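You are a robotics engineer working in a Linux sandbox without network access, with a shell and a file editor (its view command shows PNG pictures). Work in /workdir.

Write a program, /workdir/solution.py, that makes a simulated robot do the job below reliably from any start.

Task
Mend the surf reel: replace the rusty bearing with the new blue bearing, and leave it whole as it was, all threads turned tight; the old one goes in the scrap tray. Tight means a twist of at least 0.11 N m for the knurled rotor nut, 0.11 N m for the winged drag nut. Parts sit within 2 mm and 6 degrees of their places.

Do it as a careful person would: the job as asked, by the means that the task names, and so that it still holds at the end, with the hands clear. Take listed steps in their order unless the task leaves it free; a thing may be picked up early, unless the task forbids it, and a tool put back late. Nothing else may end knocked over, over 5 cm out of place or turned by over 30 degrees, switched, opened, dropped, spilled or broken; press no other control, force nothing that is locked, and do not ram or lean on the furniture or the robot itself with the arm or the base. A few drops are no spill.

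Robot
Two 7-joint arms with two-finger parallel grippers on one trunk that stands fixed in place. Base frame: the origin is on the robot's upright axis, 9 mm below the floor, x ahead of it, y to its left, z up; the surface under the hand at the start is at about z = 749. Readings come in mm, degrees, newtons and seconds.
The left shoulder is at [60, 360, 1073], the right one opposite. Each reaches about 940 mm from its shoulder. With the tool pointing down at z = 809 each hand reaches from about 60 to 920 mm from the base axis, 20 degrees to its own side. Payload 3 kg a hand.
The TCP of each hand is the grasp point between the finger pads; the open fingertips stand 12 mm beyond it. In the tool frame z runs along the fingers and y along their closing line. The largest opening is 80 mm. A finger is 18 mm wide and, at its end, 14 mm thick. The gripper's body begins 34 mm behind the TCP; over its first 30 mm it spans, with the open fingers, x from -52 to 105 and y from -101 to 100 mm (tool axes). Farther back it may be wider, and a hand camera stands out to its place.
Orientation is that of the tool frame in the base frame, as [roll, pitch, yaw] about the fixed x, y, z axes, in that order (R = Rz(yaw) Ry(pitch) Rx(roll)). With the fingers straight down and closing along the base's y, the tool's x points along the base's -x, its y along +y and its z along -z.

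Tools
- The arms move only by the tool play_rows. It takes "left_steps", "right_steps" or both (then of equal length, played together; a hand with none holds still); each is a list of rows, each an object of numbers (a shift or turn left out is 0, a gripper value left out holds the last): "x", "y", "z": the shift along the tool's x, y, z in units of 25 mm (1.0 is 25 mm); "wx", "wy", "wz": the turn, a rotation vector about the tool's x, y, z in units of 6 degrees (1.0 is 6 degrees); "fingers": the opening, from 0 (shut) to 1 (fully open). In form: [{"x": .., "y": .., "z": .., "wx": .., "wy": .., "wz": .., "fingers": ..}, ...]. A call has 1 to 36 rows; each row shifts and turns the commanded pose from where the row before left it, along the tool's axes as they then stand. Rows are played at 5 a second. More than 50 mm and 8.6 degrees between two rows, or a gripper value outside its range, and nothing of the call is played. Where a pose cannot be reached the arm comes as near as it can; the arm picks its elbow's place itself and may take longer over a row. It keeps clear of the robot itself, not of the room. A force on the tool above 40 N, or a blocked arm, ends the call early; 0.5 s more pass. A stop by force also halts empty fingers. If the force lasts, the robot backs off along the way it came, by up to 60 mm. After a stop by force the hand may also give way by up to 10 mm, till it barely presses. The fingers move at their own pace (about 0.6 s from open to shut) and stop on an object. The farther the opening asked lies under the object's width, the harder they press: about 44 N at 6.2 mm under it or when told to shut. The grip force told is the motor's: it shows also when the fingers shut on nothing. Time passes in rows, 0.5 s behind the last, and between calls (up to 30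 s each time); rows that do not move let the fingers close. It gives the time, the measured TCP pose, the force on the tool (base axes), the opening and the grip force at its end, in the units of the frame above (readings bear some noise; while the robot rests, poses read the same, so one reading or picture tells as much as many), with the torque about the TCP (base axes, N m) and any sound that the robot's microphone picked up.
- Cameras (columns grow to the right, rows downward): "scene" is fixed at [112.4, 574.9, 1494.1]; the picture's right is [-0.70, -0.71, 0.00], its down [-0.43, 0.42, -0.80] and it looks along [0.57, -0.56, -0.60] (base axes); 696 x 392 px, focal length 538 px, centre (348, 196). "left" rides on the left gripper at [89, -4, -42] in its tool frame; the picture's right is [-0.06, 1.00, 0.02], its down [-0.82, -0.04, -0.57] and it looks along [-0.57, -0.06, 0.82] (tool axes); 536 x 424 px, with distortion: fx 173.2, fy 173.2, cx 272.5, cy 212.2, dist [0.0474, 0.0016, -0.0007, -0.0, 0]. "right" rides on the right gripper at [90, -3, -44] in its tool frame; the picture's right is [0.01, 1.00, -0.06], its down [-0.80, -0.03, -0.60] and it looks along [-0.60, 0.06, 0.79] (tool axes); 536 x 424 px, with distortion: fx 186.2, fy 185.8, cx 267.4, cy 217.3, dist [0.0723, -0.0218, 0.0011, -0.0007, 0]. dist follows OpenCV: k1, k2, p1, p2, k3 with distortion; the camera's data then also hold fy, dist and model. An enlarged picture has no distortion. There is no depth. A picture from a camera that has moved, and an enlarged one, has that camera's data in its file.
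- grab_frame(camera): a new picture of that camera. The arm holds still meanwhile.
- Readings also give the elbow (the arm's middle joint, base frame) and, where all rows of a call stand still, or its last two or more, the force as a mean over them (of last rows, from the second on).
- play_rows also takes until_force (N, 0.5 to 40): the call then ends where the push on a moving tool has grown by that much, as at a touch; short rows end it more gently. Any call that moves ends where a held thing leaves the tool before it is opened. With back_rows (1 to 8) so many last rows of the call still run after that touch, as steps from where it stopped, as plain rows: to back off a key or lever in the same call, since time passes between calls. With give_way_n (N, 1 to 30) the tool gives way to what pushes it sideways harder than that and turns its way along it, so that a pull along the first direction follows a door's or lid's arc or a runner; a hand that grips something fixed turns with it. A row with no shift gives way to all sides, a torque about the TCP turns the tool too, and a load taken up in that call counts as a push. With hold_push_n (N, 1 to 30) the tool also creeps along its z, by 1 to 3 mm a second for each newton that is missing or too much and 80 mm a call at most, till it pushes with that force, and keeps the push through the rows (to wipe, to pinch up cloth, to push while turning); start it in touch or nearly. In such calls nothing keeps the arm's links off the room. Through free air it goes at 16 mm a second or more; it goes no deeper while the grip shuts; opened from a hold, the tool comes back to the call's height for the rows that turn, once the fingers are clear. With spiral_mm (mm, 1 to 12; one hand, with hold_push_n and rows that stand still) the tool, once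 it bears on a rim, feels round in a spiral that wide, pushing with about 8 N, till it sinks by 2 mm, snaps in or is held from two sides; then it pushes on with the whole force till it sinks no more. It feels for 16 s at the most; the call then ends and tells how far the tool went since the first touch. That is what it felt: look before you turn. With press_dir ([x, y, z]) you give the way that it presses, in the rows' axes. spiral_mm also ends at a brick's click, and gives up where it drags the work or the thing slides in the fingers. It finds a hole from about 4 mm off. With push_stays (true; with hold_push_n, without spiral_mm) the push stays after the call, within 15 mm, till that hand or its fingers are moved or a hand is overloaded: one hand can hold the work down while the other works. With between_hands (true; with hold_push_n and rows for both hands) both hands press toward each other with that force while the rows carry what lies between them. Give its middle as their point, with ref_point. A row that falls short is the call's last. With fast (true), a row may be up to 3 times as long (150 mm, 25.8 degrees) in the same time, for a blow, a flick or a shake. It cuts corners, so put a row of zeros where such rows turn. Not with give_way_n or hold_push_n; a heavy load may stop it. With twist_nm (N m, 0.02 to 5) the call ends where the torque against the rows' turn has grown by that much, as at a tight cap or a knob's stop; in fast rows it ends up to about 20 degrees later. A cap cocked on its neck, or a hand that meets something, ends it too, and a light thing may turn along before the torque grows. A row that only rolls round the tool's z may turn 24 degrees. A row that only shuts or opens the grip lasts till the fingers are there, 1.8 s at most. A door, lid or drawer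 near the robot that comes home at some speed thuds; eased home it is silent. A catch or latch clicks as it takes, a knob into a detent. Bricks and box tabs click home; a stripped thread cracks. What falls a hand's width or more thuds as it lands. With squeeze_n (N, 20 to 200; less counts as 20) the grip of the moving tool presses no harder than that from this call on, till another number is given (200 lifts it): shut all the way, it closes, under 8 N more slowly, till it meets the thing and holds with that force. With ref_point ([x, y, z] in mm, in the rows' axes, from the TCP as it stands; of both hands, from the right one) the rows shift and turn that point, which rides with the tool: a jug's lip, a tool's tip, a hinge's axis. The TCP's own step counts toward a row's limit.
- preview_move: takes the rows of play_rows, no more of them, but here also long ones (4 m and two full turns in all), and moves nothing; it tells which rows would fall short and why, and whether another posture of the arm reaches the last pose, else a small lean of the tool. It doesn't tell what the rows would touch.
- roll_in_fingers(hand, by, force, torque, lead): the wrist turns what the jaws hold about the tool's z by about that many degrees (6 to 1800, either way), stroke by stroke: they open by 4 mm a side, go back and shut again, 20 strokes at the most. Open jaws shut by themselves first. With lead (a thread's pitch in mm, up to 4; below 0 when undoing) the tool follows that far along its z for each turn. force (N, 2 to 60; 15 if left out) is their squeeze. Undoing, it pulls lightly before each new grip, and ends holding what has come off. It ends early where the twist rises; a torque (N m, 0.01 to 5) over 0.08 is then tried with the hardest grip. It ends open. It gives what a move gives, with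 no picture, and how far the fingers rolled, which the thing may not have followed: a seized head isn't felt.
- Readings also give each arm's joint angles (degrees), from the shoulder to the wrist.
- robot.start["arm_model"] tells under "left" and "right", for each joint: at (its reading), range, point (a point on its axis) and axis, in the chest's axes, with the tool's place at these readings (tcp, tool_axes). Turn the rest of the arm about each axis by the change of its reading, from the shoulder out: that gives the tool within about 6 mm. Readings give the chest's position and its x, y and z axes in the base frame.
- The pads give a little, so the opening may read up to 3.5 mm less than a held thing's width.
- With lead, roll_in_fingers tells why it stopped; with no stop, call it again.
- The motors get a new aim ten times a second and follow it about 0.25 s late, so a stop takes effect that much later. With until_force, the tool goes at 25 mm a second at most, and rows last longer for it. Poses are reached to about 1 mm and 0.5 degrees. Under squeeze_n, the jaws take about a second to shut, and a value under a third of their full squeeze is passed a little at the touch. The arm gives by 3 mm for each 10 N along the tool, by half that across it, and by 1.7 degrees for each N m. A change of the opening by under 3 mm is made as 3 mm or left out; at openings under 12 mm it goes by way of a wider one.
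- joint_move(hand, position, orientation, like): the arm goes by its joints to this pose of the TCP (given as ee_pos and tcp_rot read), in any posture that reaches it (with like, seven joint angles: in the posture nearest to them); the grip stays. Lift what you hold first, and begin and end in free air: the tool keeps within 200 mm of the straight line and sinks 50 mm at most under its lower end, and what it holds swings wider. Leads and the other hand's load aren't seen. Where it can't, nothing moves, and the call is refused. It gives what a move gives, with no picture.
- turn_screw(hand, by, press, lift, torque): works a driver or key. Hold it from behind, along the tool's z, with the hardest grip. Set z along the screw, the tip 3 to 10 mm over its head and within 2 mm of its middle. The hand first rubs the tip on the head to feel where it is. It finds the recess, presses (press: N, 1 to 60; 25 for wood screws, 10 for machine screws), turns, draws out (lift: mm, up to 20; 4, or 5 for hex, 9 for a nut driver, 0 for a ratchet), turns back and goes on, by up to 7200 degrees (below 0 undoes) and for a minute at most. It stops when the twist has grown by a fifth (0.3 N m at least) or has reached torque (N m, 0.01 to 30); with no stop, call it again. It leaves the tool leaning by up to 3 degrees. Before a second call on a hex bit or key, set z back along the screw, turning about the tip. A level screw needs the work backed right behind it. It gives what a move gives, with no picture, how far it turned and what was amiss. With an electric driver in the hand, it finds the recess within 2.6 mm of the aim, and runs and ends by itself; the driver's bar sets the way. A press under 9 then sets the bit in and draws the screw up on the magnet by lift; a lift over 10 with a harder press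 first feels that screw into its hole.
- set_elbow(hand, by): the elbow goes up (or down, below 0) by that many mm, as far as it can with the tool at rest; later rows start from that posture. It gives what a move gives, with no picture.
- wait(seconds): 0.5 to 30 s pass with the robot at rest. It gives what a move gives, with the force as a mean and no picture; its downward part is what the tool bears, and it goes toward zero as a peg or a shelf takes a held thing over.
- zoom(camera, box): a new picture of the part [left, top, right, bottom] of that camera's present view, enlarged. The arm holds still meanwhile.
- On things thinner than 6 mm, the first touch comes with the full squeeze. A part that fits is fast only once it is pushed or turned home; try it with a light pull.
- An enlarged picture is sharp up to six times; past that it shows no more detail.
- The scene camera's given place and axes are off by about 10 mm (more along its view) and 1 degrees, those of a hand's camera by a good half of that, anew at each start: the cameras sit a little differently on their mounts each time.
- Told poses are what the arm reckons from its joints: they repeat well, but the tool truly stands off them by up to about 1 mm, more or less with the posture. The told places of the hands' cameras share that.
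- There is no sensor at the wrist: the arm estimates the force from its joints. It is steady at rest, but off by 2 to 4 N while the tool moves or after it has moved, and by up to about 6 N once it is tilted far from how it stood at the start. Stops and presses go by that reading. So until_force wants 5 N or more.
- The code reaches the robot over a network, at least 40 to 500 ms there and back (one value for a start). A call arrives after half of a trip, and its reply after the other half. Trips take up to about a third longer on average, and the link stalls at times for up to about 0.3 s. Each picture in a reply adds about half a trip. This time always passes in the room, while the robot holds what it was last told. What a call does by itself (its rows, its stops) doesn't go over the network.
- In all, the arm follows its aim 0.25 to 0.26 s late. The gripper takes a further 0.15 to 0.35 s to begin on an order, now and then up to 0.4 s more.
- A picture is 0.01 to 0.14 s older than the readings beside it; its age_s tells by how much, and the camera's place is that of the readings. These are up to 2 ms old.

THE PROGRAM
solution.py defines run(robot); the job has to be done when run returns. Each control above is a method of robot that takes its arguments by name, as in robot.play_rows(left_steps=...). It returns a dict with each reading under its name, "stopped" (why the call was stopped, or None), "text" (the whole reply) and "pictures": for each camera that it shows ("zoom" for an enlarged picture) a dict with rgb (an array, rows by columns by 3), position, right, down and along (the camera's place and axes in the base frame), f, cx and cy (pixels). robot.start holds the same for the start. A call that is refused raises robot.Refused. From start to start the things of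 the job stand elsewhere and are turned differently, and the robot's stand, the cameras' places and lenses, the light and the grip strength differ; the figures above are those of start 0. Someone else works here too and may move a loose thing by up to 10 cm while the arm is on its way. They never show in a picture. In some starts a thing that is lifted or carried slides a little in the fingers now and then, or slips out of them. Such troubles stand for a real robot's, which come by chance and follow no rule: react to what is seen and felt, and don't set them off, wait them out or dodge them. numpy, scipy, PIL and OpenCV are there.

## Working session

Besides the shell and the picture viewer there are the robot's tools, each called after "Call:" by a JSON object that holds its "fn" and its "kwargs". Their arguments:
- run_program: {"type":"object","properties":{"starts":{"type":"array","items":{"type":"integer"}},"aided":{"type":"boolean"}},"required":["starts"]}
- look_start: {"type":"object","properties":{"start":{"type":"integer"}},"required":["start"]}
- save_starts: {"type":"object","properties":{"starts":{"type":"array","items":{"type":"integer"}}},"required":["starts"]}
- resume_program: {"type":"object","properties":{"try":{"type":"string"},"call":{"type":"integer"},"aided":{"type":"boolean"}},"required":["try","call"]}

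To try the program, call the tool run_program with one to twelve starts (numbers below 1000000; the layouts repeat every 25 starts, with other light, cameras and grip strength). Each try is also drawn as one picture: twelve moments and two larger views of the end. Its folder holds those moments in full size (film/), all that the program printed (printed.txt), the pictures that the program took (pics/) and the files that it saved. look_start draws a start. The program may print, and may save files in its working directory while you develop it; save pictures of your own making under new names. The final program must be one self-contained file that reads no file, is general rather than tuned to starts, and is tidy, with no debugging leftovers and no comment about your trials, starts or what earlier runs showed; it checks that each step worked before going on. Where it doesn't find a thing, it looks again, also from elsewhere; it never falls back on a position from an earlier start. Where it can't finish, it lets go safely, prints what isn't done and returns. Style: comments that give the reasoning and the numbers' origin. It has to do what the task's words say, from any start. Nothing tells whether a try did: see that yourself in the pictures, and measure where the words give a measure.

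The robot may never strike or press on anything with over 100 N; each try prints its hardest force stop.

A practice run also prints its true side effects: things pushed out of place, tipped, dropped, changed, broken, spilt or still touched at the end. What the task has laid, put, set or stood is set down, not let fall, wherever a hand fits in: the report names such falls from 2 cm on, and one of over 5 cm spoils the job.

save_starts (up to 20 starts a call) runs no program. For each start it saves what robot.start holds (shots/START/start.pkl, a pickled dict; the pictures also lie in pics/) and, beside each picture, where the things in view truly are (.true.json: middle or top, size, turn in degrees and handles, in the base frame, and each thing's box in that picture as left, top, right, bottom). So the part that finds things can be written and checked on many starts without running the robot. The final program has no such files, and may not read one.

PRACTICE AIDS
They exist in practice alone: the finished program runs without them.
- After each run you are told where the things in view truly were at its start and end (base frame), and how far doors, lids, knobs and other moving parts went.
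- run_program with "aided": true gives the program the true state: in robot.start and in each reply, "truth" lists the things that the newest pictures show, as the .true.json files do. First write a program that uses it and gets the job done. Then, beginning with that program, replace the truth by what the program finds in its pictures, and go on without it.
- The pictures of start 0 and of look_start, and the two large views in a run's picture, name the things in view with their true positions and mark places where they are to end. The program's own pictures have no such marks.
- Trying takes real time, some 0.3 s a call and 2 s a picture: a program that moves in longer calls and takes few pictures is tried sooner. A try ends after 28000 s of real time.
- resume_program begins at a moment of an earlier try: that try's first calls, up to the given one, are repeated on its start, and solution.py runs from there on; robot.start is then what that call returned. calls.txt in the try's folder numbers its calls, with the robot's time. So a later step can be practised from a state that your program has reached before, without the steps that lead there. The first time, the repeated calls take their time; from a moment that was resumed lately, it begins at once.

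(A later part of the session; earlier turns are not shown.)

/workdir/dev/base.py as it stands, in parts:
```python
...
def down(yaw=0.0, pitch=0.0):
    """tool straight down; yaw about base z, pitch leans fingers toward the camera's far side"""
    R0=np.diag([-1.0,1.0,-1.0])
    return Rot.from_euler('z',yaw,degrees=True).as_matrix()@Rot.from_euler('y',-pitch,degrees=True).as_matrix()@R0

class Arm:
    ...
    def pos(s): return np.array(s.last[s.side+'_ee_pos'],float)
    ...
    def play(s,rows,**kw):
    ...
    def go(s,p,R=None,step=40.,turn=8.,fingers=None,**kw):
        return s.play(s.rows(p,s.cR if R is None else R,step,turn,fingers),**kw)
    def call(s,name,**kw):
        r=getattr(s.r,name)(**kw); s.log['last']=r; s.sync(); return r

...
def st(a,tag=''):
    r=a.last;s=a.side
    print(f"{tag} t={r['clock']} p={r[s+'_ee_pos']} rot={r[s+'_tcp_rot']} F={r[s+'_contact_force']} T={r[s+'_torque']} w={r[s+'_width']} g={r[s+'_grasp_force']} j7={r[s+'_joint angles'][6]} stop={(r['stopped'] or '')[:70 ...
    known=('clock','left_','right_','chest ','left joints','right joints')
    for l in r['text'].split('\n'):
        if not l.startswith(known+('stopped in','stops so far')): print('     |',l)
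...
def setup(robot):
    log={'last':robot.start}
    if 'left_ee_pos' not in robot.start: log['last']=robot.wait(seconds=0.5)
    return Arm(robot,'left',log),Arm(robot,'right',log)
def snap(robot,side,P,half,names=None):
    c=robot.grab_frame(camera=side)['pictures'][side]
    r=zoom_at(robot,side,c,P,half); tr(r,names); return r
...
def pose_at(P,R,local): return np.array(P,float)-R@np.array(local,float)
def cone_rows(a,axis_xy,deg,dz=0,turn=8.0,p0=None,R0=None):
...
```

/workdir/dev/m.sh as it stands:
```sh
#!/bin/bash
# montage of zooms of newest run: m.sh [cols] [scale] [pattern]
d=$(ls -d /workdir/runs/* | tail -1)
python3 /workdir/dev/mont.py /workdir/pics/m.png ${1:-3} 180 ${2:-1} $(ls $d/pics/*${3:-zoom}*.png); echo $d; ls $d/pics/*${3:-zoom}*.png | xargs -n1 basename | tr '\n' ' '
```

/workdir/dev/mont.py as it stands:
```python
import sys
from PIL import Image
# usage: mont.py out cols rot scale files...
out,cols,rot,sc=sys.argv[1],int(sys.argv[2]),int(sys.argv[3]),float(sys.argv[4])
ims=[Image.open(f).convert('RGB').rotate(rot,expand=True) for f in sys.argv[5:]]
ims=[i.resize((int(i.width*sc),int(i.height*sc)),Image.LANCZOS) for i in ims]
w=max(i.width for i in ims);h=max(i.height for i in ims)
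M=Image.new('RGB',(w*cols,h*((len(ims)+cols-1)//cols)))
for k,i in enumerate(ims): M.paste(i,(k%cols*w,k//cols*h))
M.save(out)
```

Call:
{"fn": "resume_program", "kwargs": {"try": "014_start0", "call": 167, "aided": true}}

```text
start 0: the program ran to its end; ended at 271 s after 29 calls; force stops 0; side effects: surf nut is still touched; surf rotor is still touched; picture: runs/016_start0/film.png
truly, at the start (base frame, mm): blue bearing middle [453.0, 65.0, 754.0], turned -21.0 degrees; surf reel rotor middle [607.0, 84.0, 861.0], turned -89.0 degrees; surf reel spool middle [599.0, 84.0, 881.0], turned -89.0 degrees; winged drag nut middle [599.0, 84.0, 915.0], turned -89.0 degrees; scrap tray top [666.0, -88.0, 753.0], turned -97.0 degrees
truly, at the end (base frame, mm): blue bearing middle [453.0, 65.0, 754.0], turned -21.0 degrees; surf reel rotor middle [607.0, 86.0, 861.0], turned -84.0 degrees; clicker gear middle [470.0, -19.0, 752.0], turned -89.0 degrees; red spool shim middle [529.0, -14.0, 751.0], turned -90.0 degrees; surf reel spool middle [490.0, 200.0, 773.0], turned -89.0 degrees; knurled rotor nut middle [599.0, 84.0, 862.0], turned -44.0 degrees; winged drag nut middle [560.0, 200.0, 758.0], turned 0.0 degrees; scrap tray top [666.0, -88.0, 753.0], turned -97.0 degrees; scrap tray middle [666.0, -88.0, 760.0], turned -97.0 degrees; pawl spring middle [619.0, 333.0, 753.0], turned -167.0 degrees; surf reel leaflet middle [905.0, 20.0, 881.0], turned -78.0 degrees; fly reel spool middle [717.0, 354.0, 769.0], turned -131.0 degrees; gear cover middle [655.0, -363.0, 768.0], turned -112.0 degrees; red pawl middle [530.0, 432.0, 753.0], turned -20.0 degrees; pawl spring middle [636.0, 432.0, 753.0], turned -160.0 degrees; gear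 bridge middle [445.0, -410.0, 786.0], turned -110.0 degrees
7.4 g=0.1 j7=-111.5 stop=
sweep t=258.2 p=[599.3, 85.0, 878.7] rot=[179.7, 24.9, 49.9] F=[-0.9, 0.4, 0.8] T=[0.12, -0.19, -0.01] w=27.4 g=0.0 j7=-117.7 stop=
sweep t=259.5 p=[599.2, 85.1, 878.3] rot=[179.6, 24.9, 40.0] F=[-1.5, -0.6, 2.4] T=[0.11, -0.14, 0.33] w=27.4 g=0.1 j7=-123.9 stop=
sweep t=260.9 p=[599.6, 84.6, 877.9] rot=[179.6, 24.9, 29.7] F=[-0.2, -0.2, 2.3] T=[0.12, 0.08, -0.03] w=27.4 g=0.0 j7=-130.3 stop=
     T surf reel rotor [608.0, 83.0, 861.0] [80.0, 64.0, 56.0] -98.0 0 [832.0, 889.0]
     T knurled rotor nut [599.0, 84.0, 861.0] [21.0, 21.0, 13.0] -89.0 0 [855.0, 868.0]
     T winged drag nut [560.0, 200.0, 758.0] [34.0, 34.0, 19.0] 0.0 0 [749.0, 768.0]
grip t=262.5 p=[599.5, 84.6, 877.9] rot=[179.6, 24.9, 29.7] F=[0.0, -0.3, 1.8] T=[0.1, 0.07, -0.03] w=19.4 g=21.4 j7=-130.2 stop=
     T surf reel rotor [607.0, 83.0, 861.0] [80.0, 64.0, 56.0] -98.0 0 [833.0, 889.0]
     T knurled rotor nut [599.0, 84.0, 861.0] [21.0, 21.0, 13.0] -89.0 0 [855.0, 868.0]
     T winged drag nut [560.0, 200.0, 758.0] [34.0, 34.0, 19.0] 0.0 0 [749.0, 768.0]
undo t=265.2 p=[599.3, 85.2, 877.8] rot=[179.8, 25.0, 69.7] F=[0.5, -0.6, 3.1] T=[0.08, 0.15, -0.13] w=19.4 g=26.0 j7=-105.2 stop=
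     T surf reel rotor [607.0, 83.0, 861.0] [80.0, 64.0, 56.0] -98.0 0 [833.0, 889.0]
     T knurled rotor nut [599.0, 84.0, 862.0] [21.0, 21.0, 13.0] -83.0 0 [855.0, 868.0]
     T winged drag nut [560.0, 200.0, 758.0] [34.0, 34.0, 19.0] 0.0 0 [749.0, 768.0]
undo t=267.9 p=[598.9, 84.5, 877.8] rot=[-179.8, 24.9, 109.9] F=[-3.1, -0.5, 1.7] T=[0.02, 0.26, -0.2] w=19.4 g=26.9 j7=-75.0 stop=
     T surf reel rotor [607.0, 83.0, 861.0] [80.0, 64.0, 56.0] -98.0 0 [833.0, 889.0]
     T knurled rotor nut [599.0, 84.0, 862.0] [21.0, 21.0, 13.0] -83.0 0 [855.0, 868.0]
     T winged drag nut [560.0, 200.0, 758.0] [34.0, 34.0, 19.0] 0.0 0 [749.0, 768.0]
undo t=270.6 p=[598.7, 84.5, 878.0] rot=[-179.8, 24.5, 150.3] F=[-1.3, -3.3, 1.7] T=[0.1, 0.62, 0.03] w=19.4 g=26.1 j7=-24.5 stop=
     T surf reel rotor [607.0, 86.0, 861.0] [80.0, 64.0, 56.0] -84.0 0 [832.0, 889.0]
     T knurled rotor nut [599.0, 84.0, 862.0] [21.0, 21.0, 13.0] -44.0 0 [855.0, 868.0]
     T winged drag nut [560.0, 200.0, 758.0] [34.0, 34.0, 19.0] 0.0 0 [749.0, 768.0]
     T surf reel rotor [607.0, 86.0, 861.0] [80.0, 64.0, 56.0] -84.0 0 [832.0, 889.0]
     T knurled rotor nut [599.0, 84.0, 862.0] [21.0, 21.0, 13.0] -44.0 0 [855.0, 868.0]
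     T winged drag nut [560.0, 200.0, 758.0] [34.0, 34.0, 19.0] 0.0 0 [749.0, 768.0]
```

```bash
cd /workdir; dev/m.sh 3 ; tail -1 $(ls -d runs/*|tail -1)/calls.txt; grep -v winged $(ls -d runs/*|tail -1)/printed.txt | cut -c1-180 | head -14
```

```text
/workdir/runs/016_start0
214_zoom.png 216_zoom.png 225_zoom.png 228_zoom.png 237_zoom.png 196 270.8 s zoom
palm t=250.6 p=[599.4, 84.7, 877.7] rot=[179.7, 24.8, 89.7] F=[-2.1, 1.9, 1.2] T=[-0.14, -0.03, 0.05] w=27.4 g=0.1 j7=-92.0 stop=stopped in row 10 (left hand): the force on the too
tip z 864.7095591684431
 t=252.3 p=[599.5, 84.7, 877.7] rot=[179.7, 24.9, 89.8] F=[-1.8, 1.9, 0.8] T=[-0.15, -0.01, 0.04] w=27.4 g=0.1 j7=-92.0 stop=
     T surf reel rotor [607.0, 84.0, 861.0] [80.0, 64.0, 56.0] -89.0 1 [832.0, 889.0]
     T knurled rotor nut [599.0, 84.0, 861.0] [21.0, 21.0, 13.0] -89.0 0 [855.0, 868.0]
sweep t=254.1 p=[599.0, 85.2, 878.3] rot=[180.0, 25.2, 80.3] F=[-0.2, 0.1, 0.2] T=[0.21, 0.21, -0.02] w=27.4 g=0.0 j7=-98.9 stop=
sweep t=255.4 p=[599.4, 85.3, 878.2] rot=[179.9, 25.1, 70.0] F=[-1.7, 0.0, 0.8] T=[-0.05, -0.07, -0.04] w=27.4 g=0.1 j7=-105.4 stop=
sweep t=256.8 p=[599.7, 85.3, 878.4] rot=[179.8, 25.0, 60.1] F=[-1.5, 0.0, 0.3] T=[-0.06, -0.07, 0.08] w=27.4 g=0.1 j7=-111.5 stop=
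sweep t=258.2 p=[599.3, 85.0, 878.7] rot=[179.7, 24.9, 49.9] F=[-0.9, 0.4, 0.8] T=[0.12, -0.19, -0.01] w=27.4 g=0.0 j7=-117.7 stop=
sweep t=259.5 p=[599.2, 85.1, 878.3] rot=[179.6, 24.9, 40.0] F=[-1.5, -0.6, 2.4] T=[0.11, -0.14, 0.33] w=27.4 g=0.1 j7=-123.9 stop=
sweep t=260.9 p=[599.6, 84.6, 877.9] rot=[179.6, 24.9, 29.7] F=[-0.2, -0.2, 2.3] T=[0.12, 0.08, -0.03] w=27.4 g=0.0 j7=-130.3 stop=
     T surf reel rotor [608.0, 83.0, 861.0] [80.0, 64.0, 56.0] -98.0 0 [832.0, 889.0]
     T knurled rotor nut [599.0, 84.0, 861.0] [21.0, 21.0, 13.0] -89.0 0 [855.0, 868.0]
grip t=262.5 p=[599.5, 84.6, 877.9] rot=[179.6, 24.9, 29.7] F=[0.0, -0.3, 1.8] T=[0.1, 0.07, -0.03] w=19.4 g=21.4 j7=-130.2 stop=
```

View /workdir/pics/m.png

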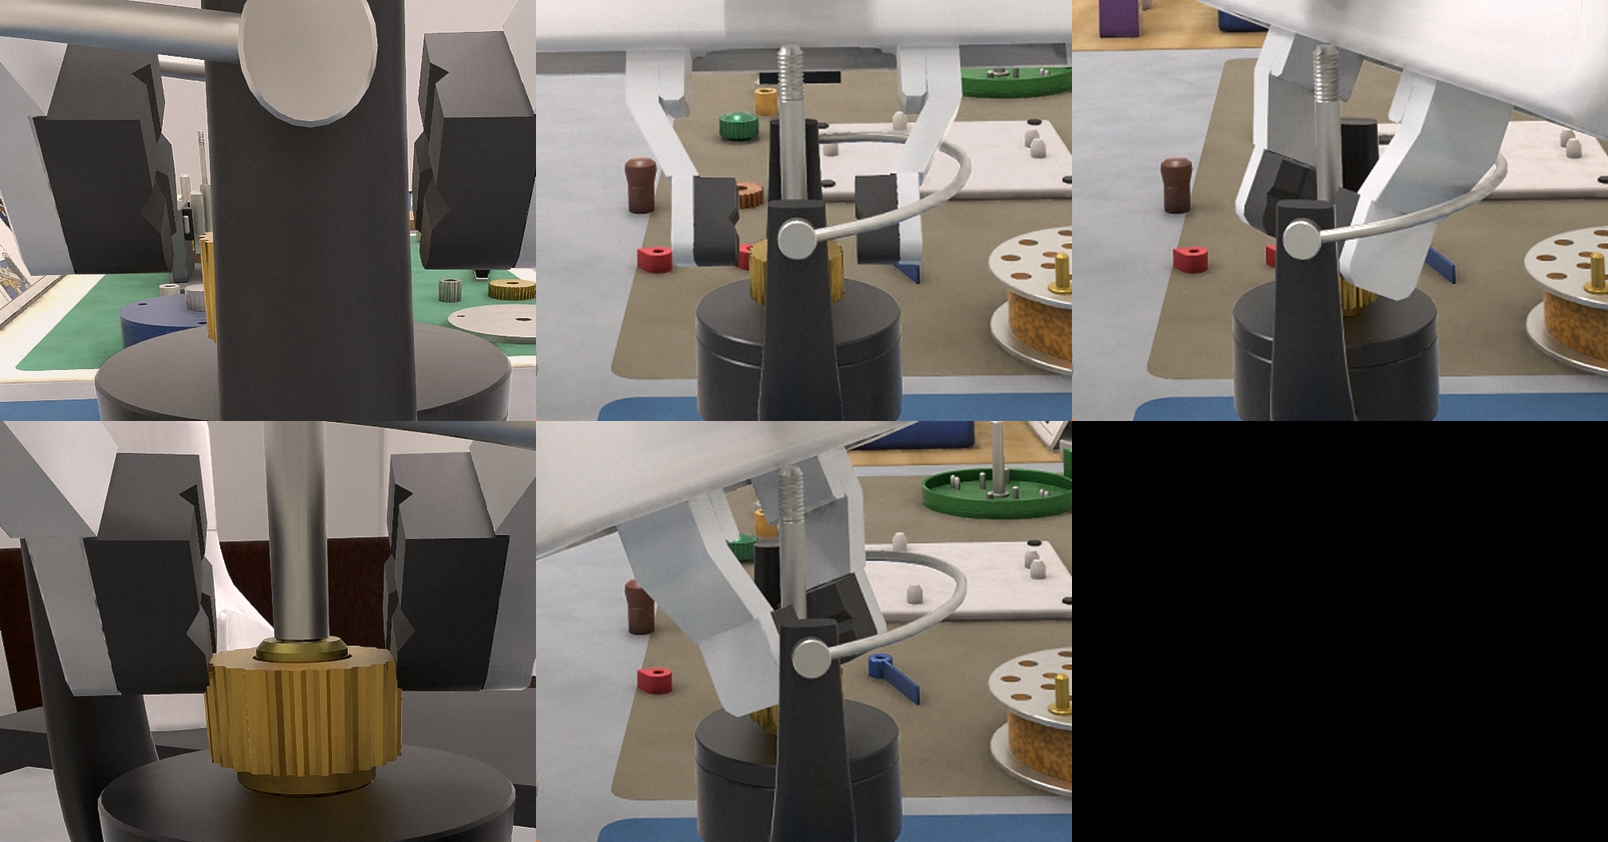

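```bash
cd /workdir; sed -n '176,190p' runs/016_start0/calls.txt | tr '\n' ';'; cat >> dev/base.py <<'E'
def ty(robot,side='right',names=('knurled','reel rotor')):
    r=robot.grab_frame(camera=side)
    print('      ',[(t['name'][:8],t['centre'],t['yaw'],t['tilt'],t['foot_top_z']) for t in r['truth'] if any(n in t['name'] for n in names)])
E
cat > dev/e1.py <<'E'
def run(robot):
    L,Rr=setup(robot)
    A=[599.2,84.2]
    for k in range(3):
        L.play(cone_rows(L,A,-10,turn=5)+[{}]*2,until_force=6);st(L,'sweep');ty(robot)
    L.play(cone_rows(L,A,20,turn=5)+[{}]*2,until_force=6)
    L.play([{'fingers':0}],squeeze_n=45);st(L,'grip')
    for k in range(8):
        L.play(cone_rows(L,A,20,turn=5)+[{}]*2,until_force=10);st(L,'undo');ty(robot)
E
cat dev/base.py dev/e1.py > solution.py
```

```text
176 252.6 s grab_frame;177 252.7 s zoom;178 254.1 s play_rows;179 255.4 s play_rows;180 256.8 s play_rows;181 258.2 s play_rows;182 259.5 s play_rows;183 260.9 s play_rows;184 261.0 s grab_frame;185 261.1 s zoom;186 262.5 s play_rows;187 262.5 s grab_frame;188 262.6 s zoom;189 265.2 s play_rows;190 265.3 s grab_frame;
```

Call:
{"fn": "resume_program", "kwargs": {"try": "016_start0", "call": 183, "aided": true}}

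```text
start 0: the program ran to its end; ended at 283 s after 24 calls; force stops 0; side effects: surf nut is still touched; surf rotor is still touched; picture: runs/017_start0/film.png
truly, at the start (base frame, mm): blue bearing middle [453.0, 65.0, 754.0], turned -21.0 degrees; surf reel rotor middle [607.0, 84.0, 861.0], turned -89.0 degrees; surf reel spool middle [599.0, 84.0, 881.0], turned -89.0 degrees; winged drag nut middle [599.0, 84.0, 915.0], turned -89.0 degrees; scrap tray top [666.0, -88.0, 753.0], turned -97.0 degrees
truly, at the end (base frame, mm): blue bearing middle [453.0, 65.0, 754.0], turned -21.0 degrees; surf reel rotor middle [605.0, 89.0, 861.0], turned -53.0 degrees; clicker gear middle [470.0, -19.0, 752.0], turned -89.0 degrees; red spool shim middle [529.0, -14.0, 751.0], turned -90.0 degrees; surf reel spool middle [490.0, 200.0, 773.0], turned -89.0 degrees; knurled rotor nut middle [599.0, 84.0, 862.0], turned 72.0 degrees; winged drag nut middle [560.0, 200.0, 758.0], turned 0.0 degrees; scrap tray top [666.0, -88.0, 753.0], turned -97.0 degrees; scrap tray middle [666.0, -88.0, 760.0], turned -97.0 degrees; pawl spring middle [619.0, 333.0, 753.0], turned -167.0 degrees; surf reel leaflet middle [905.0, 20.0, 881.0], turned -78.0 degrees; fly reel spool middle [717.0, 354.0, 769.0], turned -131.0 degrees; gear cover middle [655.0, -363.0, 768.0], turned -112.0 degrees; pawl spring middle [636.0, 432.0, 753.0], turned -160.0 degrees; gear bridge middle [445.0, -410.0, 786.0], turned -110.0 degrees; pinion gear middle [479.0, -505.0, 756.0], turned -137.0 degrees
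.0])]
sweep t=265.2 p=[600.1, 84.1, 878.3] rot=[179.6, 25.1, -0.3] F=[0.5, -0.6, 2.5] T=[-0.38, 0.09, 0.12] w=27.4 g=0.1 j7=-149.8 stop=
       [('surf ree', [606.0, 79.0, 861.0], -128.0, 0, [832.0, 889.0]), ('knurled ', [599.0, 84.0, 861.0], -89.0, 0, [855.0, 868.0])]
grip t=268.3 p=[599.9, 84.5, 878.1] rot=[179.8, 25.1, 19.8] F=[-0.2, -2.2, 1.3] T=[0.09, -0.05, 0.24] w=19.0 g=43.7 j7=-136.3 stop=
undo t=270.0 p=[599.7, 84.8, 878.1] rot=[179.8, 25.1, 40.0] F=[-1.7, -0.4, 0.6] T=[-0.08, -0.07, 0.19] w=19.0 g=44.0 j7=-123.6 stop=
       [('surf ree', [606.0, 79.0, 861.0], -124.0, 0, [833.0, 889.0]), ('knurled ', [599.0, 84.0, 862.0], -69.0, 0, [855.0, 868.0])]
undo t=271.9 p=[599.5, 85.0, 878.2] rot=[179.7, 25.2, 59.9] F=[0.2, -1.1, 3.3] T=[0.16, 0.05, -0.06] w=19.0 g=43.6 j7=-111.2 stop=
       [('surf ree', [606.0, 79.0, 861.0], -124.0, 0, [833.0, 889.0]), ('knurled ', [599.0, 84.0, 862.0], -49.0, 0, [855.0, 868.0])]
undo t=273.8 p=[599.2, 85.1, 878.3] rot=[179.7, 25.0, 80.0] F=[1.1, 0.1, 1.4] T=[0.09, 0.29, 0.03] w=19.0 g=44.2 j7=-98.2 stop=
       [('surf ree', [606.0, 79.0, 861.0], -124.0, 0, [833.0, 889.0]), ('knurled ', [599.0, 84.0, 862.0], -29.0, 0, [855.0, 868.0])]
undo t=275.6 p=[598.9, 85.0, 878.2] rot=[179.7, 25.1, 99.8] F=[0.9, 0.1, 0.8] T=[0.21, 0.03, -0.14] w=19.0 g=43.9 j7=-83.7 stop=
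       [('surf ree', [606.0, 79.0, 861.0], -124.0, 0, [833.0, 889.0]), ('knurled ', [599.0, 84.0, 862.0], -9.0, 0, [855.0, 868.0])]
undo t=277.5 p=[598.7, 84.9, 878.3] rot=[179.7, 25.0, 119.9] F=[4.7, -0.4, 0.0] T=[-0.21, 0.3, 0.0] w=19.0 g=43.7 j7=-64.7 stop=
       [('surf ree', [607.0, 81.0, 861.0], -113.0, 0, [833.0, 889.0]), ('knurled ', [599.0, 84.0, 862.0], 11.0, 0, [855.0, 868.0])]
undo t=279.4 p=[598.4, 84.7, 878.3] rot=[179.7, 25.0, 139.9] F=[4.0, -1.7, 1.6] T=[0.02, 0.3, 0.01] w=19.0 g=44.0 j7=-39.3 stop=
       [('surf ree', [607.0, 84.0, 861.0], -93.0, 0, [833.0, 889.0]), ('knurled ', [599.0, 84.0, 862.0], 31.0, 0, [855.0, 868.0])]
undo t=281.2 p=[598.1, 84.6, 878.5] rot=[179.8, 24.9, 160.1] F=[3.0, -1.4, 0.2] T=[-0.02, 0.18, -0.12] w=19.0 g=43.8 j7=-9.8 stop=
       [('surf ree', [606.0, 87.0, 861.0], -73.0, 0, [833.0, 889.0]), ('knurled ', [599.0, 84.0, 862.0], 52.0, 0, [855.0, 868.0])]
undo t=283.1 p=[598.0, 84.3, 878.6] rot=[179.8, 25.0, -179.9] F=[3.7, -1.7, 0.1] T=[-0.01, 0.25, -0.11] w=19.0 g=43.4 j7=16.3 stop=
       [('surf ree', [605.0, 89.0, 861.0], -53.0, 0, [832.0, 889.0]), ('knurled ', [599.0, 84.0, 862.0], 72.0, 0, [855.0, 868.0])]
```

```bash
cd /workdir; cat $(ls -d runs/*|tail -1)/printed.txt | cut -c1-170 | head -12
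```

```text
sweep t=262.3 p=[599.7, 84.9, 878.3] rot=[179.6, 24.9, 19.6] F=[-0.6, -0.9, 1.4] T=[0.16, 0.14, 0.1] w=27.4 g=0.0 j7=-136.7 stop=
       [('surf ree', [607.0, 82.0, 861.0], -108.0, 0, [832.0, 889.0]), ('knurled ', [599.0, 84.0, 861.0], -89.0, 0, [855.0, 868.0])]
sweep t=263.8 p=[599.6, 84.9, 878.0] rot=[179.7, 25.0, 9.9] F=[-0.5, -1.1, 1.5] T=[-0.1, 0.11, -0.07] w=27.4 g=0.2 j7=-143.0 stop=
       [('surf ree', [607.0, 81.0, 861.0], -118.0, 0, [832.0, 889.0]), ('knurled ', [599.0, 84.0, 861.0], -89.0, 0, [855.0, 868.0])]
sweep t=265.2 p=[600.1, 84.1, 878.3] rot=[179.6, 25.1, -0.3] F=[0.5, -0.6, 2.5] T=[-0.38, 0.09, 0.12] w=27.4 g=0.1 j7=-149.8 stop=
       [('surf ree', [606.0, 79.0, 861.0], -128.0, 0, [832.0, 889.0]), ('knurled ', [599.0, 84.0, 861.0], -89.0, 0, [855.0, 868.0])]
grip t=268.3 p=[599.9, 84.5, 878.1] rot=[179.8, 25.1, 19.8] F=[-0.2, -2.2, 1.3] T=[0.09, -0.05, 0.24] w=19.0 g=43.7 j7=-136.3 stop=
undo t=270.0 p=[599.7, 84.8, 878.1] rot=[179.8, 25.1, 40.0] F=[-1.7, -0.4, 0.6] T=[-0.08, -0.07, 0.19] w=19.0 g=44.0 j7=-123.6 stop=
       [('surf ree', [606.0, 79.0, 861.0], -124.0, 0, [833.0, 889.0]), ('knurled ', [599.0, 84.0, 862.0], -69.0, 0, [855.0, 868.0])]
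undo t=271.9 p=[599.5, 85.0, 878.2] rot=[179.7, 25.2, 59.9] F=[0.2, -1.1, 3.3] T=[0.16, 0.05, -0.06] w=19.0 g=43.6 j7=-111.2 stop=
       [('surf ree', [606.0, 79.0, 861.0], -124.0, 0, [833.0, 889.0]), ('knurled ', [599.0, 84.0, 862.0], -49.0, 0, [855.0, 868.0])]
undo t=273.8 p=[599.2, 85.1, 878.3] rot=[179.7, 25.0, 80.0] F=[1.1, 0.1, 1.4] T=[0.09, 0.29, 0.03] w=19.0 g=44.2 j7=-98.2 stop=
```

```bash
cd /workdir; cat > dev/e1.py <<'E'
def run(robot):
    L,Rr=setup(robot)
    A=[599.2,84.2];loc=[5,0,12]
    L.go(pose_at(A+[865.3],down(-90,25),loc),down(-90,25),fingers=25)
    L.play(cone_rows(L,A,-48))
    for k in range(12):
        L.play([{'fingers':0}]+cone_rows(L,A,100,dz=.25,turn=8.5),squeeze_n=45);st(L,'undo');ty(robot)
        L.play([{'fingers':25/80}]+cone_rows(L,A,-100,turn=8.5))
    L.play(cone_rows(L,A,48))
    L.go(L.cp+[0,0,10]);L.go(A+[890],down(-90))
    L.go(A+[881.3])
    r=L.call('roll_in_fingers',hand='left',by=-1800,force=20,lead=-1);st(L,'roll');ty(robot)
E
cat dev/base.py dev/e1.py > solution.py
```

```text
(no output)
```

Call:
{"fn": "resume_program", "kwargs": {"try": "016_start0", "call": 175, "aided": true}}

```text
start 0: the program ran to its end; ended at 415 s after 44 calls; force stops 0; side effects: surf rotor is still touched; picture: runs/018_start0/film.png
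truly, at the start (base frame, mm): blue bearing middle [453.0, 65.0, 754.0], turned -21.0 degrees; surf reel rotor middle [607.0, 84.0, 861.0], turned -89.0 degrees; surf reel spool middle [599.0, 84.0, 881.0], turned -89.0 degrees; winged drag nut middle [599.0, 84.0, 915.0], turned -89.0 degrees; scrap tray top [666.0, -88.0, 753.0], turned -97.0 degrees
truly, at the end (base frame, mm): blue bearing middle [453.0, 65.0, 754.0], turned -21.0 degrees; surf reel rotor middle [594.0, 76.0, 863.0], turned 157.0 degrees; clicker gear middle [470.0, -19.0, 752.0], turned -89.0 degrees; red spool shim middle [529.0, -14.0, 751.0], turned -90.0 degrees; surf reel spool middle [490.0, 200.0, 773.0], turned -89.0 degrees; knurled rotor nut middle [599.0, 84.0, 867.0], turned 55.0 degrees; winged drag nut middle [560.0, 200.0, 758.0], turned 0.0 degrees; scrap tray top [666.0, -88.0, 753.0], turned -97.0 degrees; scrap tray middle [666.0, -88.0, 760.0], turned -97.0 degrees; pawl spring middle [619.0, 333.0, 753.0], turned -167.0 degrees; surf reel leaflet middle [905.0, 20.0, 881.0], turned -78.0 degrees; fly reel spool middle [717.0, 354.0, 769.0], turned -131.0 degrees; gear cover middle [655.0, -363.0, 768.0], turned -112.0 degrees; pawl spring middle [636.0, 432.0, 753.0], turned -160.0 degrees; gear bridge middle [445.0, -410.0, 786.0], turned -110.0 degrees; white spacer sleeve middle [693.0, -496.0, 757.0], turned -52.0 degrees
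833.0, 889.0]), ('knurled ', [599.0, 84.0, 863.0], -48.0, 0, [856.0, 869.0])]
undo t=288.8 p=[597.8, 85.2, 878.7] rot=[-179.9, 24.9, 142.2] F=[-4.0, 1.6, 1.4] T=[-0.05, 0.41, -0.21] w=18.6 g=44.3 j7=-33.3 stop=
       [('surf ree', [607.0, 84.0, 861.0], -89.0, 0, [833.0, 889.0]), ('knurled ', [599.0, 84.0, 863.0], 52.0, 0, [856.0, 869.0])]
undo t=296.1 p=[597.5, 85.4, 878.7] rot=[-179.9, 24.9, 142.2] F=[-4.1, 3.2, 0.5] T=[-0.04, 0.33, -0.01] w=19.0 g=43.9 j7=-32.3 stop=
       [('surf ree', [607.0, 84.0, 861.0], -89.0, 1, [832.0, 890.0]), ('knurled ', [599.0, 84.0, 863.0], 152.0, 0, [857.0, 870.0])]
undo t=303.3 p=[597.8, 85.1, 878.6] rot=[-179.8, 24.9, 142.2] F=[-1.7, -3.9, 0.2] T=[0.08, 0.34, -0.08] w=19.2 g=43.9 j7=-31.7 stop=
       [('surf ree', [607.0, 84.0, 861.0], -89.0, 0, [832.0, 889.0]), ('knurled ', [599.0, 84.0, 863.0], -108.0, 0, [857.0, 870.0])]
undo t=311.1 p=[597.4, 85.5, 879.1] rot=[-179.8, 24.7, 142.3] F=[-5.1, -0.7, 2.0] T=[0.37, 0.33, -0.14] w=19.2 g=43.9 j7=-30.2 stop=
       [('surf ree', [607.0, 84.0, 861.0], -89.0, 0, [832.0, 889.0]), ('knurled ', [599.0, 84.0, 864.0], -6.0, 0, [857.0, 870.0])]
undo t=318.5 p=[597.7, 85.3, 878.6] rot=[-179.7, 24.8, 142.1] F=[-4.3, -3.2, 2.2] T=[0.0, 0.5, -0.19] w=18.9 g=43.9 j7=-28.9 stop=
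       [('surf ree', [607.0, 84.0, 861.0], -89.0, 0, [832.0, 889.0]), ('knurled ', [599.0, 84.0, 864.0], 94.0, 0, [857.0, 871.0])]
undo t=326.4 p=[597.2, 85.7, 878.9] rot=[-179.9, 24.7, 142.1] F=[-4.0, 0.0, 1.9] T=[0.22, 0.41, 0.02] w=19.0 g=43.1 j7=-27.2 stop=
       [('surf ree', [607.0, 84.0, 861.0], -89.0, 1, [832.0, 890.0]), ('knurled ', [599.0, 84.0, 864.0], -166.0, 0, [858.0, 871.0])]
undo t=334.1 p=[597.6, 85.4, 878.8] rot=[-179.6, 24.9, 142.2] F=[-3.0, -3.3, 0.9] T=[0.01, 0.44, -0.09] w=19.2 g=43.8 j7=-26.2 stop=
       [('surf ree', [607.0, 85.0, 861.0], -88.0, 0, [833.0, 889.0]), ('knurled ', [599.0, 84.0, 865.0], -66.0, 0, [858.0, 871.0])]
undo t=342.3 p=[597.0, 85.8, 879.4] rot=[-179.7, 24.9, 142.4] F=[-6.9, 1.9, 2.9] T=[-0.12, 0.35, -0.06] w=19.2 g=44.6 j7=-24.1 stop=
       [('surf ree', [607.0, 85.0, 861.0], -88.0, 1, [832.0, 889.0]), ('knurled ', [599.0, 84.0, 865.0], 36.0, 0, [858.0, 871.0])]
roll t=415.1 p=[599.1, 84.7, 883.2] rot=[179.5, -0.3, -69.8] F=[0.5, -1.6, 1.5] T=[0.08, 0.03, 0.04] w=51.4 g=0.0 j7=118.7 stop=
     | fingers rolled: -740.0
     | strokes: 5
       [('surf ree', [594.0, 76.0, 863.0], 157.0, 6, [829.0, 897.0]), ('knurled ', [599.0, 84.0, 867.0], 55.0, 0, [860.0, 873.0])]
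```

```bash
cd /workdir; cat $(ls -d runs/*|tail -1)/printed.txt | cut -c1-170 | head -8; tail -1 $(ls -d runs/*|tail -1)/calls.txt
```

```text
undo t=259.1 p=[598.0, 85.0, 878.7] rot=[-179.8, 24.9, 142.3] F=[-5.2, 0.3, 2.6] T=[0.14, 0.25, 0.26] w=18.7 g=44.0 j7=-37.1 stop=
       [('surf ree', [607.0, 84.0, 861.0], -89.0, 0, [833.0, 889.0]), ('knurled ', [599.0, 84.0, 862.0], 11.0, 0, [855.0, 868.0])]
undo t=266.7 p=[597.8, 85.2, 879.2] rot=[-179.8, 24.9, 142.2] F=[-4.0, -0.3, 2.1] T=[0.3, 0.26, -0.02] w=19.0 g=44.2 j7=-35.9 stop=
       [('surf ree', [607.0, 84.0, 861.0], -89.0, 0, [833.0, 889.0]), ('knurled ', [599.0, 84.0, 862.0], 111.0, 0, [856.0, 869.0])]
undo t=274.3 p=[597.6, 85.0, 879.4] rot=[-179.9, 25.0, 142.1] F=[-2.6, -0.2, 1.7] T=[0.03, 0.25, -0.01] w=19.0 g=43.9 j7=-34.8 stop=
       [('surf ree', [607.0, 84.0, 861.0], -89.0, 0, [833.0, 889.0]), ('knurled ', [599.0, 84.0, 862.0], -149.0, 0, [856.0, 869.0])]
undo t=281.6 p=[597.7, 85.4, 878.7] rot=[-179.7, 25.0, 142.1] F=[-3.9, 1.3, 1.0] T=[0.1, 0.39, 0.04] w=19.0 g=43.7 j7=-34.4 stop=
       [('surf ree', [607.0, 84.0, 861.0], -89.0, 0, [833.0, 889.0]), ('knurled ', [599.0, 84.0, 863.0], -48.0, 0, [856.0, 869.0])]
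219 415.2 s grab_frame
```

```bash
cd /workdir; tail -5 runs/018_start0/calls.txt | tr '\n' ';'; cat > dev/e1.py <<'E'
def run(robot):
    L,Rr=setup(robot)
    A=[599.2,84.2]
    L.go(A+[881.3],down(-90),fingers=25);st(L)
    L.play([{'wz':4}]*5)
    for k in range(16):
        L.play([{'fingers':0}]+[{'wz':-4,'z':-24/360/25*(k>1)}]*11,squeeze_n=25);st(L,'undo');ty(robot)
        z0=L.pos[2]
        if k>2:
            L.play([{'z':-2.5/25}]+[{}]*2);st(L,'pull')
            if L.pos[2]-z0>1.8: break
            L.play([{'z':2.5/25}])
        L.play([{'fingers':25/80}]+[{'wz':4}]*11)
    L.go(L.cp+[0,0,10],step=3);st(L)
    snap(robot,'right',A+[875],25,['nut','rotor'])
E
cat dev/base.py dev/e1.py > solution.py
```

```text
215 349.1 s play_rows;216 351.3 s play_rows;217 352.0 s play_rows;218 415.1 s roll_in_fingers;219 415.2 s grab_frame;
```

Call:
{"fn": "resume_program", "kwargs": {"try": "018_start0", "call": 217, "aided": true}}

```text
start 0: the program ran to its end; ended at 382 s after 17 calls; force stops 1, the hardest at 40 N; side effects: surf nut is still touched; picture: runs/019_start0/film.png
truly, at the start (base frame, mm): blue bearing middle [453.0, 65.0, 754.0], turned -21.0 degrees; surf reel rotor middle [607.0, 84.0, 861.0], turned -89.0 degrees; surf reel spool middle [599.0, 84.0, 881.0], turned -89.0 degrees; winged drag nut middle [599.0, 84.0, 915.0], turned -89.0 degrees; scrap tray top [666.0, -88.0, 753.0], turned -97.0 degrees
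truly, at the end (base frame, mm): blue bearing middle [453.0, 65.0, 754.0], turned -21.0 degrees; surf reel rotor middle [608.0, 84.0, 861.0], turned -88.0 degrees; clicker gear middle [470.0, -19.0, 752.0], turned -89.0 degrees; red spool shim middle [529.0, -14.0, 751.0], turned -90.0 degrees; surf reel spool middle [490.0, 200.0, 773.0], turned -89.0 degrees; knurled rotor nut middle [598.0, 82.0, 880.0], turned 12.0 degrees; winged drag nut middle [560.0, 200.0, 758.0], turned 0.0 degrees; scrap tray top [666.0, -88.0, 753.0], turned -97.0 degrees; scrap tray middle [666.0, -88.0, 760.0], turned -97.0 degrees; pawl spring middle [619.0, 333.0, 753.0], turned -167.0 degrees; surf reel leaflet middle [905.0, 20.0, 881.0], turned -78.0 degrees; gear cover middle [655.0, -363.0, 768.0], turned -112.0 degrees; fly reel spool middle [717.0, 354.0, 769.0], turned -131.0 degrees; red pawl middle [571.0, 435.0, 753.0], turned -19.0 degrees; red pawl middle [530.0, 432.0, 753.0], turned -20.0 degrees; pawl spring middle [636.0, 432.0, 753.0], turned -160.0 degrees
 t=352.8 p=[599.2, 85.4, 880.5] rot=[-179.9, 0.1, 89.8] F=[0.3, 1.2, 5.0] T=[0.03, 0.11, 0.13] w=25.3 g=0.0 j7=-51.9 stop=
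undo t=357.7 p=[598.9, 84.1, 881.0] rot=[-179.9, 0.1, -126.0] F=[0.4, 1.1, 3.5] T=[0.02, 0.28, 0.27] w=19.4 g=25.8 j7=81.2 stop=
       [('surf ree', [608.0, 84.0, 861.0], -88.0, 0, [833.0, 889.0]), ('knurled ', [599.0, 84.0, 866.0], -60.0, 0, [859.0, 872.0])]
undo t=364.8 p=[598.6, 85.2, 881.2] rot=[-179.7, 0.1, -78.3] F=[1.5, 2.5, 3.4] T=[-0.06, 0.12, 0.25] w=19.4 g=25.4 j7=118.9 stop=
       [('surf ree', [608.0, 84.0, 861.0], -88.0, 0, [833.0, 889.0]), ('knurled ', [599.0, 84.0, 866.0], -157.0, 0, [860.0, 873.0])]
undo t=372.0 p=[598.7, 85.2, 881.2] rot=[-179.7, 0.3, -78.5] F=[1.4, 1.1, 0.4] T=[-0.04, -0.03, -0.06] w=19.2 g=26.5 j7=119.2 stop=
       [('surf ree', [608.0, 84.0, 861.0], -88.0, 0, [833.0, 889.0]), ('knurled ', [599.0, 84.0, 867.0], 108.0, 0, [861.0, 874.0])]
undo t=378.9 p=[598.3, 84.7, 882.5] rot=[-179.5, 0.2, -78.5] F=[2.5, 1.6, 0.1] T=[0.08, 0.42, -0.02] w=19.0 g=25.7 j7=119.5 stop=
       [('surf ree', [608.0, 84.0, 861.0], -88.0, 0, [833.0, 889.0]), ('knurled ', [599.0, 84.0, 868.0], 12.0, 1, [861.0, 874.0])]
pull t=380.9 p=[598.5, 84.3, 885.2] rot=[-179.6, 0.3, -78.7] F=[0.0, 2.8, 0.9] T=[-0.21, 0.17, 0.08] w=19.0 g=25.2 j7=119.5 stop=
 t=382.2 p=[597.4, 82.9, 895.2] rot=[-179.6, 0.2, -78.8] F=[-0.2, 1.2, 1.2] T=[-0.21, 0.31, 0.0] w=19.0 g=25.9 j7=119.1 stop=
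     T surf reel rotor [608.0, 84.0, 861.0] [80.0, 64.0, 56.0] -88.0 0 [833.0, 889.0]
     T knurled rotor nut [598.0, 82.0, 880.0] [21.0, 21.0, 13.0] 12.0 1 [874.0, 887.0]
     T winged drag nut [560.0, 200.0, 758.0] [34.0, 34.0, 19.0] 0.0 0 [749.0, 768.0]
```

```bash
cd /workdir; cat $(ls -d runs/*|tail -1)/printed.txt | cut -c1-150 | head -12; tail -1 $(ls -d runs/*|tail -1)/calls.txt
```

```text
 t=352.8 p=[599.2, 85.4, 880.5] rot=[-179.9, 0.1, 89.8] F=[0.3, 1.2, 5.0] T=[0.03, 0.11, 0.13] w=25.3 g=0.0 j7=-51.9 stop=
undo t=357.7 p=[598.9, 84.1, 881.0] rot=[-179.9, 0.1, -126.0] F=[0.4, 1.1, 3.5] T=[0.02, 0.28, 0.27] w=19.4 g=25.8 j7=81.2 stop=
       [('surf ree', [608.0, 84.0, 861.0], -88.0, 0, [833.0, 889.0]), ('knurled ', [599.0, 84.0, 866.0], -60.0, 0, [859.0, 872.0])]
undo t=364.8 p=[598.6, 85.2, 881.2] rot=[-179.7, 0.1, -78.3] F=[1.5, 2.5, 3.4] T=[-0.06, 0.12, 0.25] w=19.4 g=25.4 j7=118.9 stop=
       [('surf ree', [608.0, 84.0, 861.0], -88.0, 0, [833.0, 889.0]), ('knurled ', [599.0, 84.0, 866.0], -157.0, 0, [860.0, 873.0])]
undo t=372.0 p=[598.7, 85.2, 881.2] rot=[-179.7, 0.3, -78.5] F=[1.4, 1.1, 0.4] T=[-0.04, -0.03, -0.06] w=19.2 g=26.5 j7=119.2 stop=
       [('surf ree', [608.0, 84.0, 861.0], -88.0, 0, [833.0, 889.0]), ('knurled ', [599.0, 84.0, 867.0], 108.0, 0, [861.0, 874.0])]
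undo t=378.9 p=[598.3, 84.7, 882.5] rot=[-179.5, 0.2, -78.5] F=[2.5, 1.6, 0.1] T=[0.08, 0.42, -0.02] w=19.0 g=25.7 j7=119.5 stop=
       [('surf ree', [608.0, 84.0, 861.0], -88.0, 0, [833.0, 889.0]), ('knurled ', [599.0, 84.0, 868.0], 12.0, 1, [861.0, 874.0])]
pull t=380.9 p=[598.5, 84.3, 885.2] rot=[-179.6, 0.3, -78.7] F=[0.0, 2.8, 0.9] T=[-0.21, 0.17, 0.08] w=19.0 g=25.2 j7=119.5 stop=
 t=382.2 p=[597.4, 82.9, 895.2] rot=[-179.6, 0.2, -78.8] F=[-0.2, 1.2, 1.2] T=[-0.21, 0.31, 0.0] w=19.0 g=25.9 j7=119.1 stop=
     T surf reel rotor [608.0, 84.0, 861.0] [80.0, 64.0, 56.0] -88.0 0 [833.0, 889.0]
234 382.4 s zoom
```

```bash
cd /workdir; cat > dev/e1.py <<'E'
def put(L,xy,z,R=None,w=.5):
    L.go([L.cp[0],L.cp[1],990]);L.go(list(xy)+[990],R);L.go(list(xy)+[z+12],step=30);L.go(list(xy)+[z-8],step=3,until_force=6);st(L,'down')
    L.play([{'fingers':w}]*2);L.go(list(xy)+[990])
def run(robot):
    L,Rr=setup(robot)
    A=[599.2,84.2]
    L.go(A+[950],step=10)
    L.go(A+[950],down(0))
    put(L,[530,35],770)
    L.go([599,119.5,950],down(1),fingers=20)
    L.go([599,119.5,892],step=10)
    L.play([{'fingers':0}],squeeze_n=30);st(L,'arm grip');ty(robot)
    snap(robot,'left',[599,100,870],90,['rotor'])
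    L.go([599,119.5,912],step=3);st(L);ty(robot)
    L.go([599,119.5,990],step=10);st(L);ty(robot)
    snap(robot,'left',L.pos+[0,-20,-20],90,['rotor'])
    snap(robot,'right',A+[900],50,['rotor'])
    put(L,[640,240],808,w=.25)
    snap(robot,'right',A+[860],30)
    L.go([560,84,960],down(0),fingers=80)
    snap(robot,'left',A+[860],40,['xx'])
    L.go([689,84,960],down(0))
    snap(robot,'left',A+[840],45,['xx'])
E
cat dev/base.py dev/e1.py > solution.py
```

```text
(no output)
```

Call:
{"fn": "resume_program", "kwargs": {"try": "019_start0", "call": 234, "aided": true}}

```text
start 0: the program ran to its end; ended at 418 s after 36 calls; force stops 1, the hardest at 40 N; side effects: none; picture: runs/020_start0/film.png
truly, at the start (base frame, mm): blue bearing middle [453.0, 65.0, 754.0], turned -21.0 degrees; surf reel rotor middle [607.0, 84.0, 861.0], turned -89.0 degrees; surf reel spool middle [599.0, 84.0, 881.0], turned -89.0 degrees; winged drag nut middle [599.0, 84.0, 915.0], turned -89.0 degrees; scrap tray top [666.0, -88.0, 753.0], turned -97.0 degrees
truly, at the end (base frame, mm): blue bearing middle [453.0, 65.0, 754.0], turned -21.0 degrees; bearing retainer middle [599.0, 84.0, 845.0], turned -89.0 degrees; surf reel rotor middle [648.0, 203.0, 777.0], turned -90.0 degrees; clicker gear middle [470.0, -19.0, 752.0], turned -89.0 degrees; red spool shim middle [529.0, -14.0, 751.0], turned -90.0 degrees; surf reel spool middle [490.0, 200.0, 773.0], turned -89.0 degrees; knurled rotor nut middle [529.0, 35.0, 755.0], turned -89.0 degrees; winged drag nut middle [560.0, 200.0, 758.0], turned 0.0 degrees; scrap tray top [666.0, -88.0, 753.0], turned -97.0 degrees; surf reel leaflet middle [905.0, 20.0, 881.0], turned -78.0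 degrees; scrap tray middle [666.0, -88.0, 760.0], turned -97.0 degrees; gear cover middle [655.0, -363.0, 768.0], turned -112.0 degrees; fly reel spool middle [717.0, 354.0, 769.0], turned -131.0 degrees; pawl spring middle [619.0, 333.0, 753.0], turned -167.0 degrees; gear bridge middle [445.0, -410.0, 786.0], turned -110.0 degrees
down t=393.4 p=[530.5, 35.6, 769.4] rot=[-179.9, -0.2, -179.8] F=[0.1, 0.0, -0.1] T=[-0.01, 0.15, 0.21] w=19.0 g=25.1 j7=24.9 stop=stopped in row 7 (left hand): the force on the tool changed by as much
arm grip t=400.9 p=[598.4, 119.1, 891.8] rot=[179.8, 0.3, -179.1] F=[0.7, 0.9, 2.2] T=[0.11, 0.1, 0.28] w=7.2 g=33.6 j7=18.1 stop=
       [('surf ree', [607.0, 84.0, 861.0], -90.0, 2, [832.0, 891.0]), ('knurled ', [529.0, 35.0, 755.0], -89.0, 0, [749.0, 762.0])]
     T surf reel rotor [607.0, 84.0, 861.0] [80.0, 64.0, 56.0] -90.0 2 [832.0, 891.0]
     T knurled rotor nut [529.0, 35.0, 755.0] [21.0, 21.0, 13.0] -89.0 0 [749.0, 762.0]
 t=403.1 p=[598.7, 119.1, 912.4] rot=[179.9, 0.2, -179.2] F=[-0.5, -2.0, -0.2] T=[0.13, 0.2, -0.12] w=7.2 g=33.5 j7=18.8 stop=
       [('surf ree', [607.0, 84.0, 882.0], -90.0, 2, [852.0, 911.0]), ('knurled ', [529.0, 35.0, 755.0], -89.0, 0, [749.0, 762.0])]
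 t=405.4 p=[598.1, 118.8, 991.5] rot=[179.9, 0.2, -179.2] F=[-2.6, -0.3, -1.4] T=[-0.15, 0.04, -0.03] w=7.2 g=33.9 j7=21.5 stop=
       [('surf ree', [607.0, 83.0, 961.0], -90.0, 2, [931.0, 990.0]), ('knurled ', [529.0, 35.0, 755.0], -89.0, 0, [749.0, 762.0])]
     T surf reel rotor [607.0, 83.0, 961.0] [80.0, 64.0, 56.0] -90.0 2 [931.0, 990.0]
     T knurled rotor nut [529.0, 35.0, 755.0] [21.0, 21.0, 13.0] -89.0 0 [749.0, 762.0]
     T surf reel rotor [607.0, 83.0, 961.0] [80.0, 64.0, 56.0] -90.0 2 [931.0, 990.0]
     T knurled rotor nut [529.0, 35.0, 755.0] [21.0, 21.0, 13.0] -89.0 0 [749.0, 762.0]
down t=411.9 p=[639.7, 239.5, 806.2] rot=[179.9, 0.2, -178.8] F=[0.5, -0.7, 0.3] T=[0.03, 0.37, 0.4] w=7.0 g=33.1 j7=0.8 stop=stopped in row 7 (left hand): the force on the tool changed by as much
     T blue bearing [453.0, 65.0, 754.0] [22.0, 22.0, 11.0] -21.0 0 [749.0, 760.0]
     T bearing retainer [599.0, 84.0, 845.0] [33.0, 33.0, 10.0] -89.0 0 [840.0, 850.0]
     T surf reel rotor [648.0, 203.0, 777.0] [80.0, 64.0, 56.0] -90.0 0 [749.0, 805.0]
     T clicker gear [470.0, -19.0, 752.0] [16.0, 16.0, 6.0] -89.0 0 [749.0, 755.0]
     T red spool shim [529.0, -14.0, 751.0] [22.0, 22.0, 5.0] -90.0 0 [749.0, 754.0]
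     T surf reel spool [490.0, 200.0, 773.0] [57.0, 57.0, 49.0] -89.0 0 [749.0, 798.0]
     T knurled rotor nut [529.0, 35.0, 755.0] [21.0, 21.0, 13.0] -89.0 0 [749.0, 762.0]
     T winged drag nut [560.0, 200.0, 758.0] [34.0, 34.0, 19.0] 0.0 0 [749.0, 768.0]
```

```bash
cd /workdir; dev/m.sh 3 ; tail -1 $(ls -d runs/*|tail -1)/calls.txt
```

```text
/workdir/runs/020_start0
284_zoom.png 299_zoom.png 305_zoom.png 307_zoom.png 316_zoom.png 319_zoom.png 322_zoom.png 270 418.1 s zoom
```

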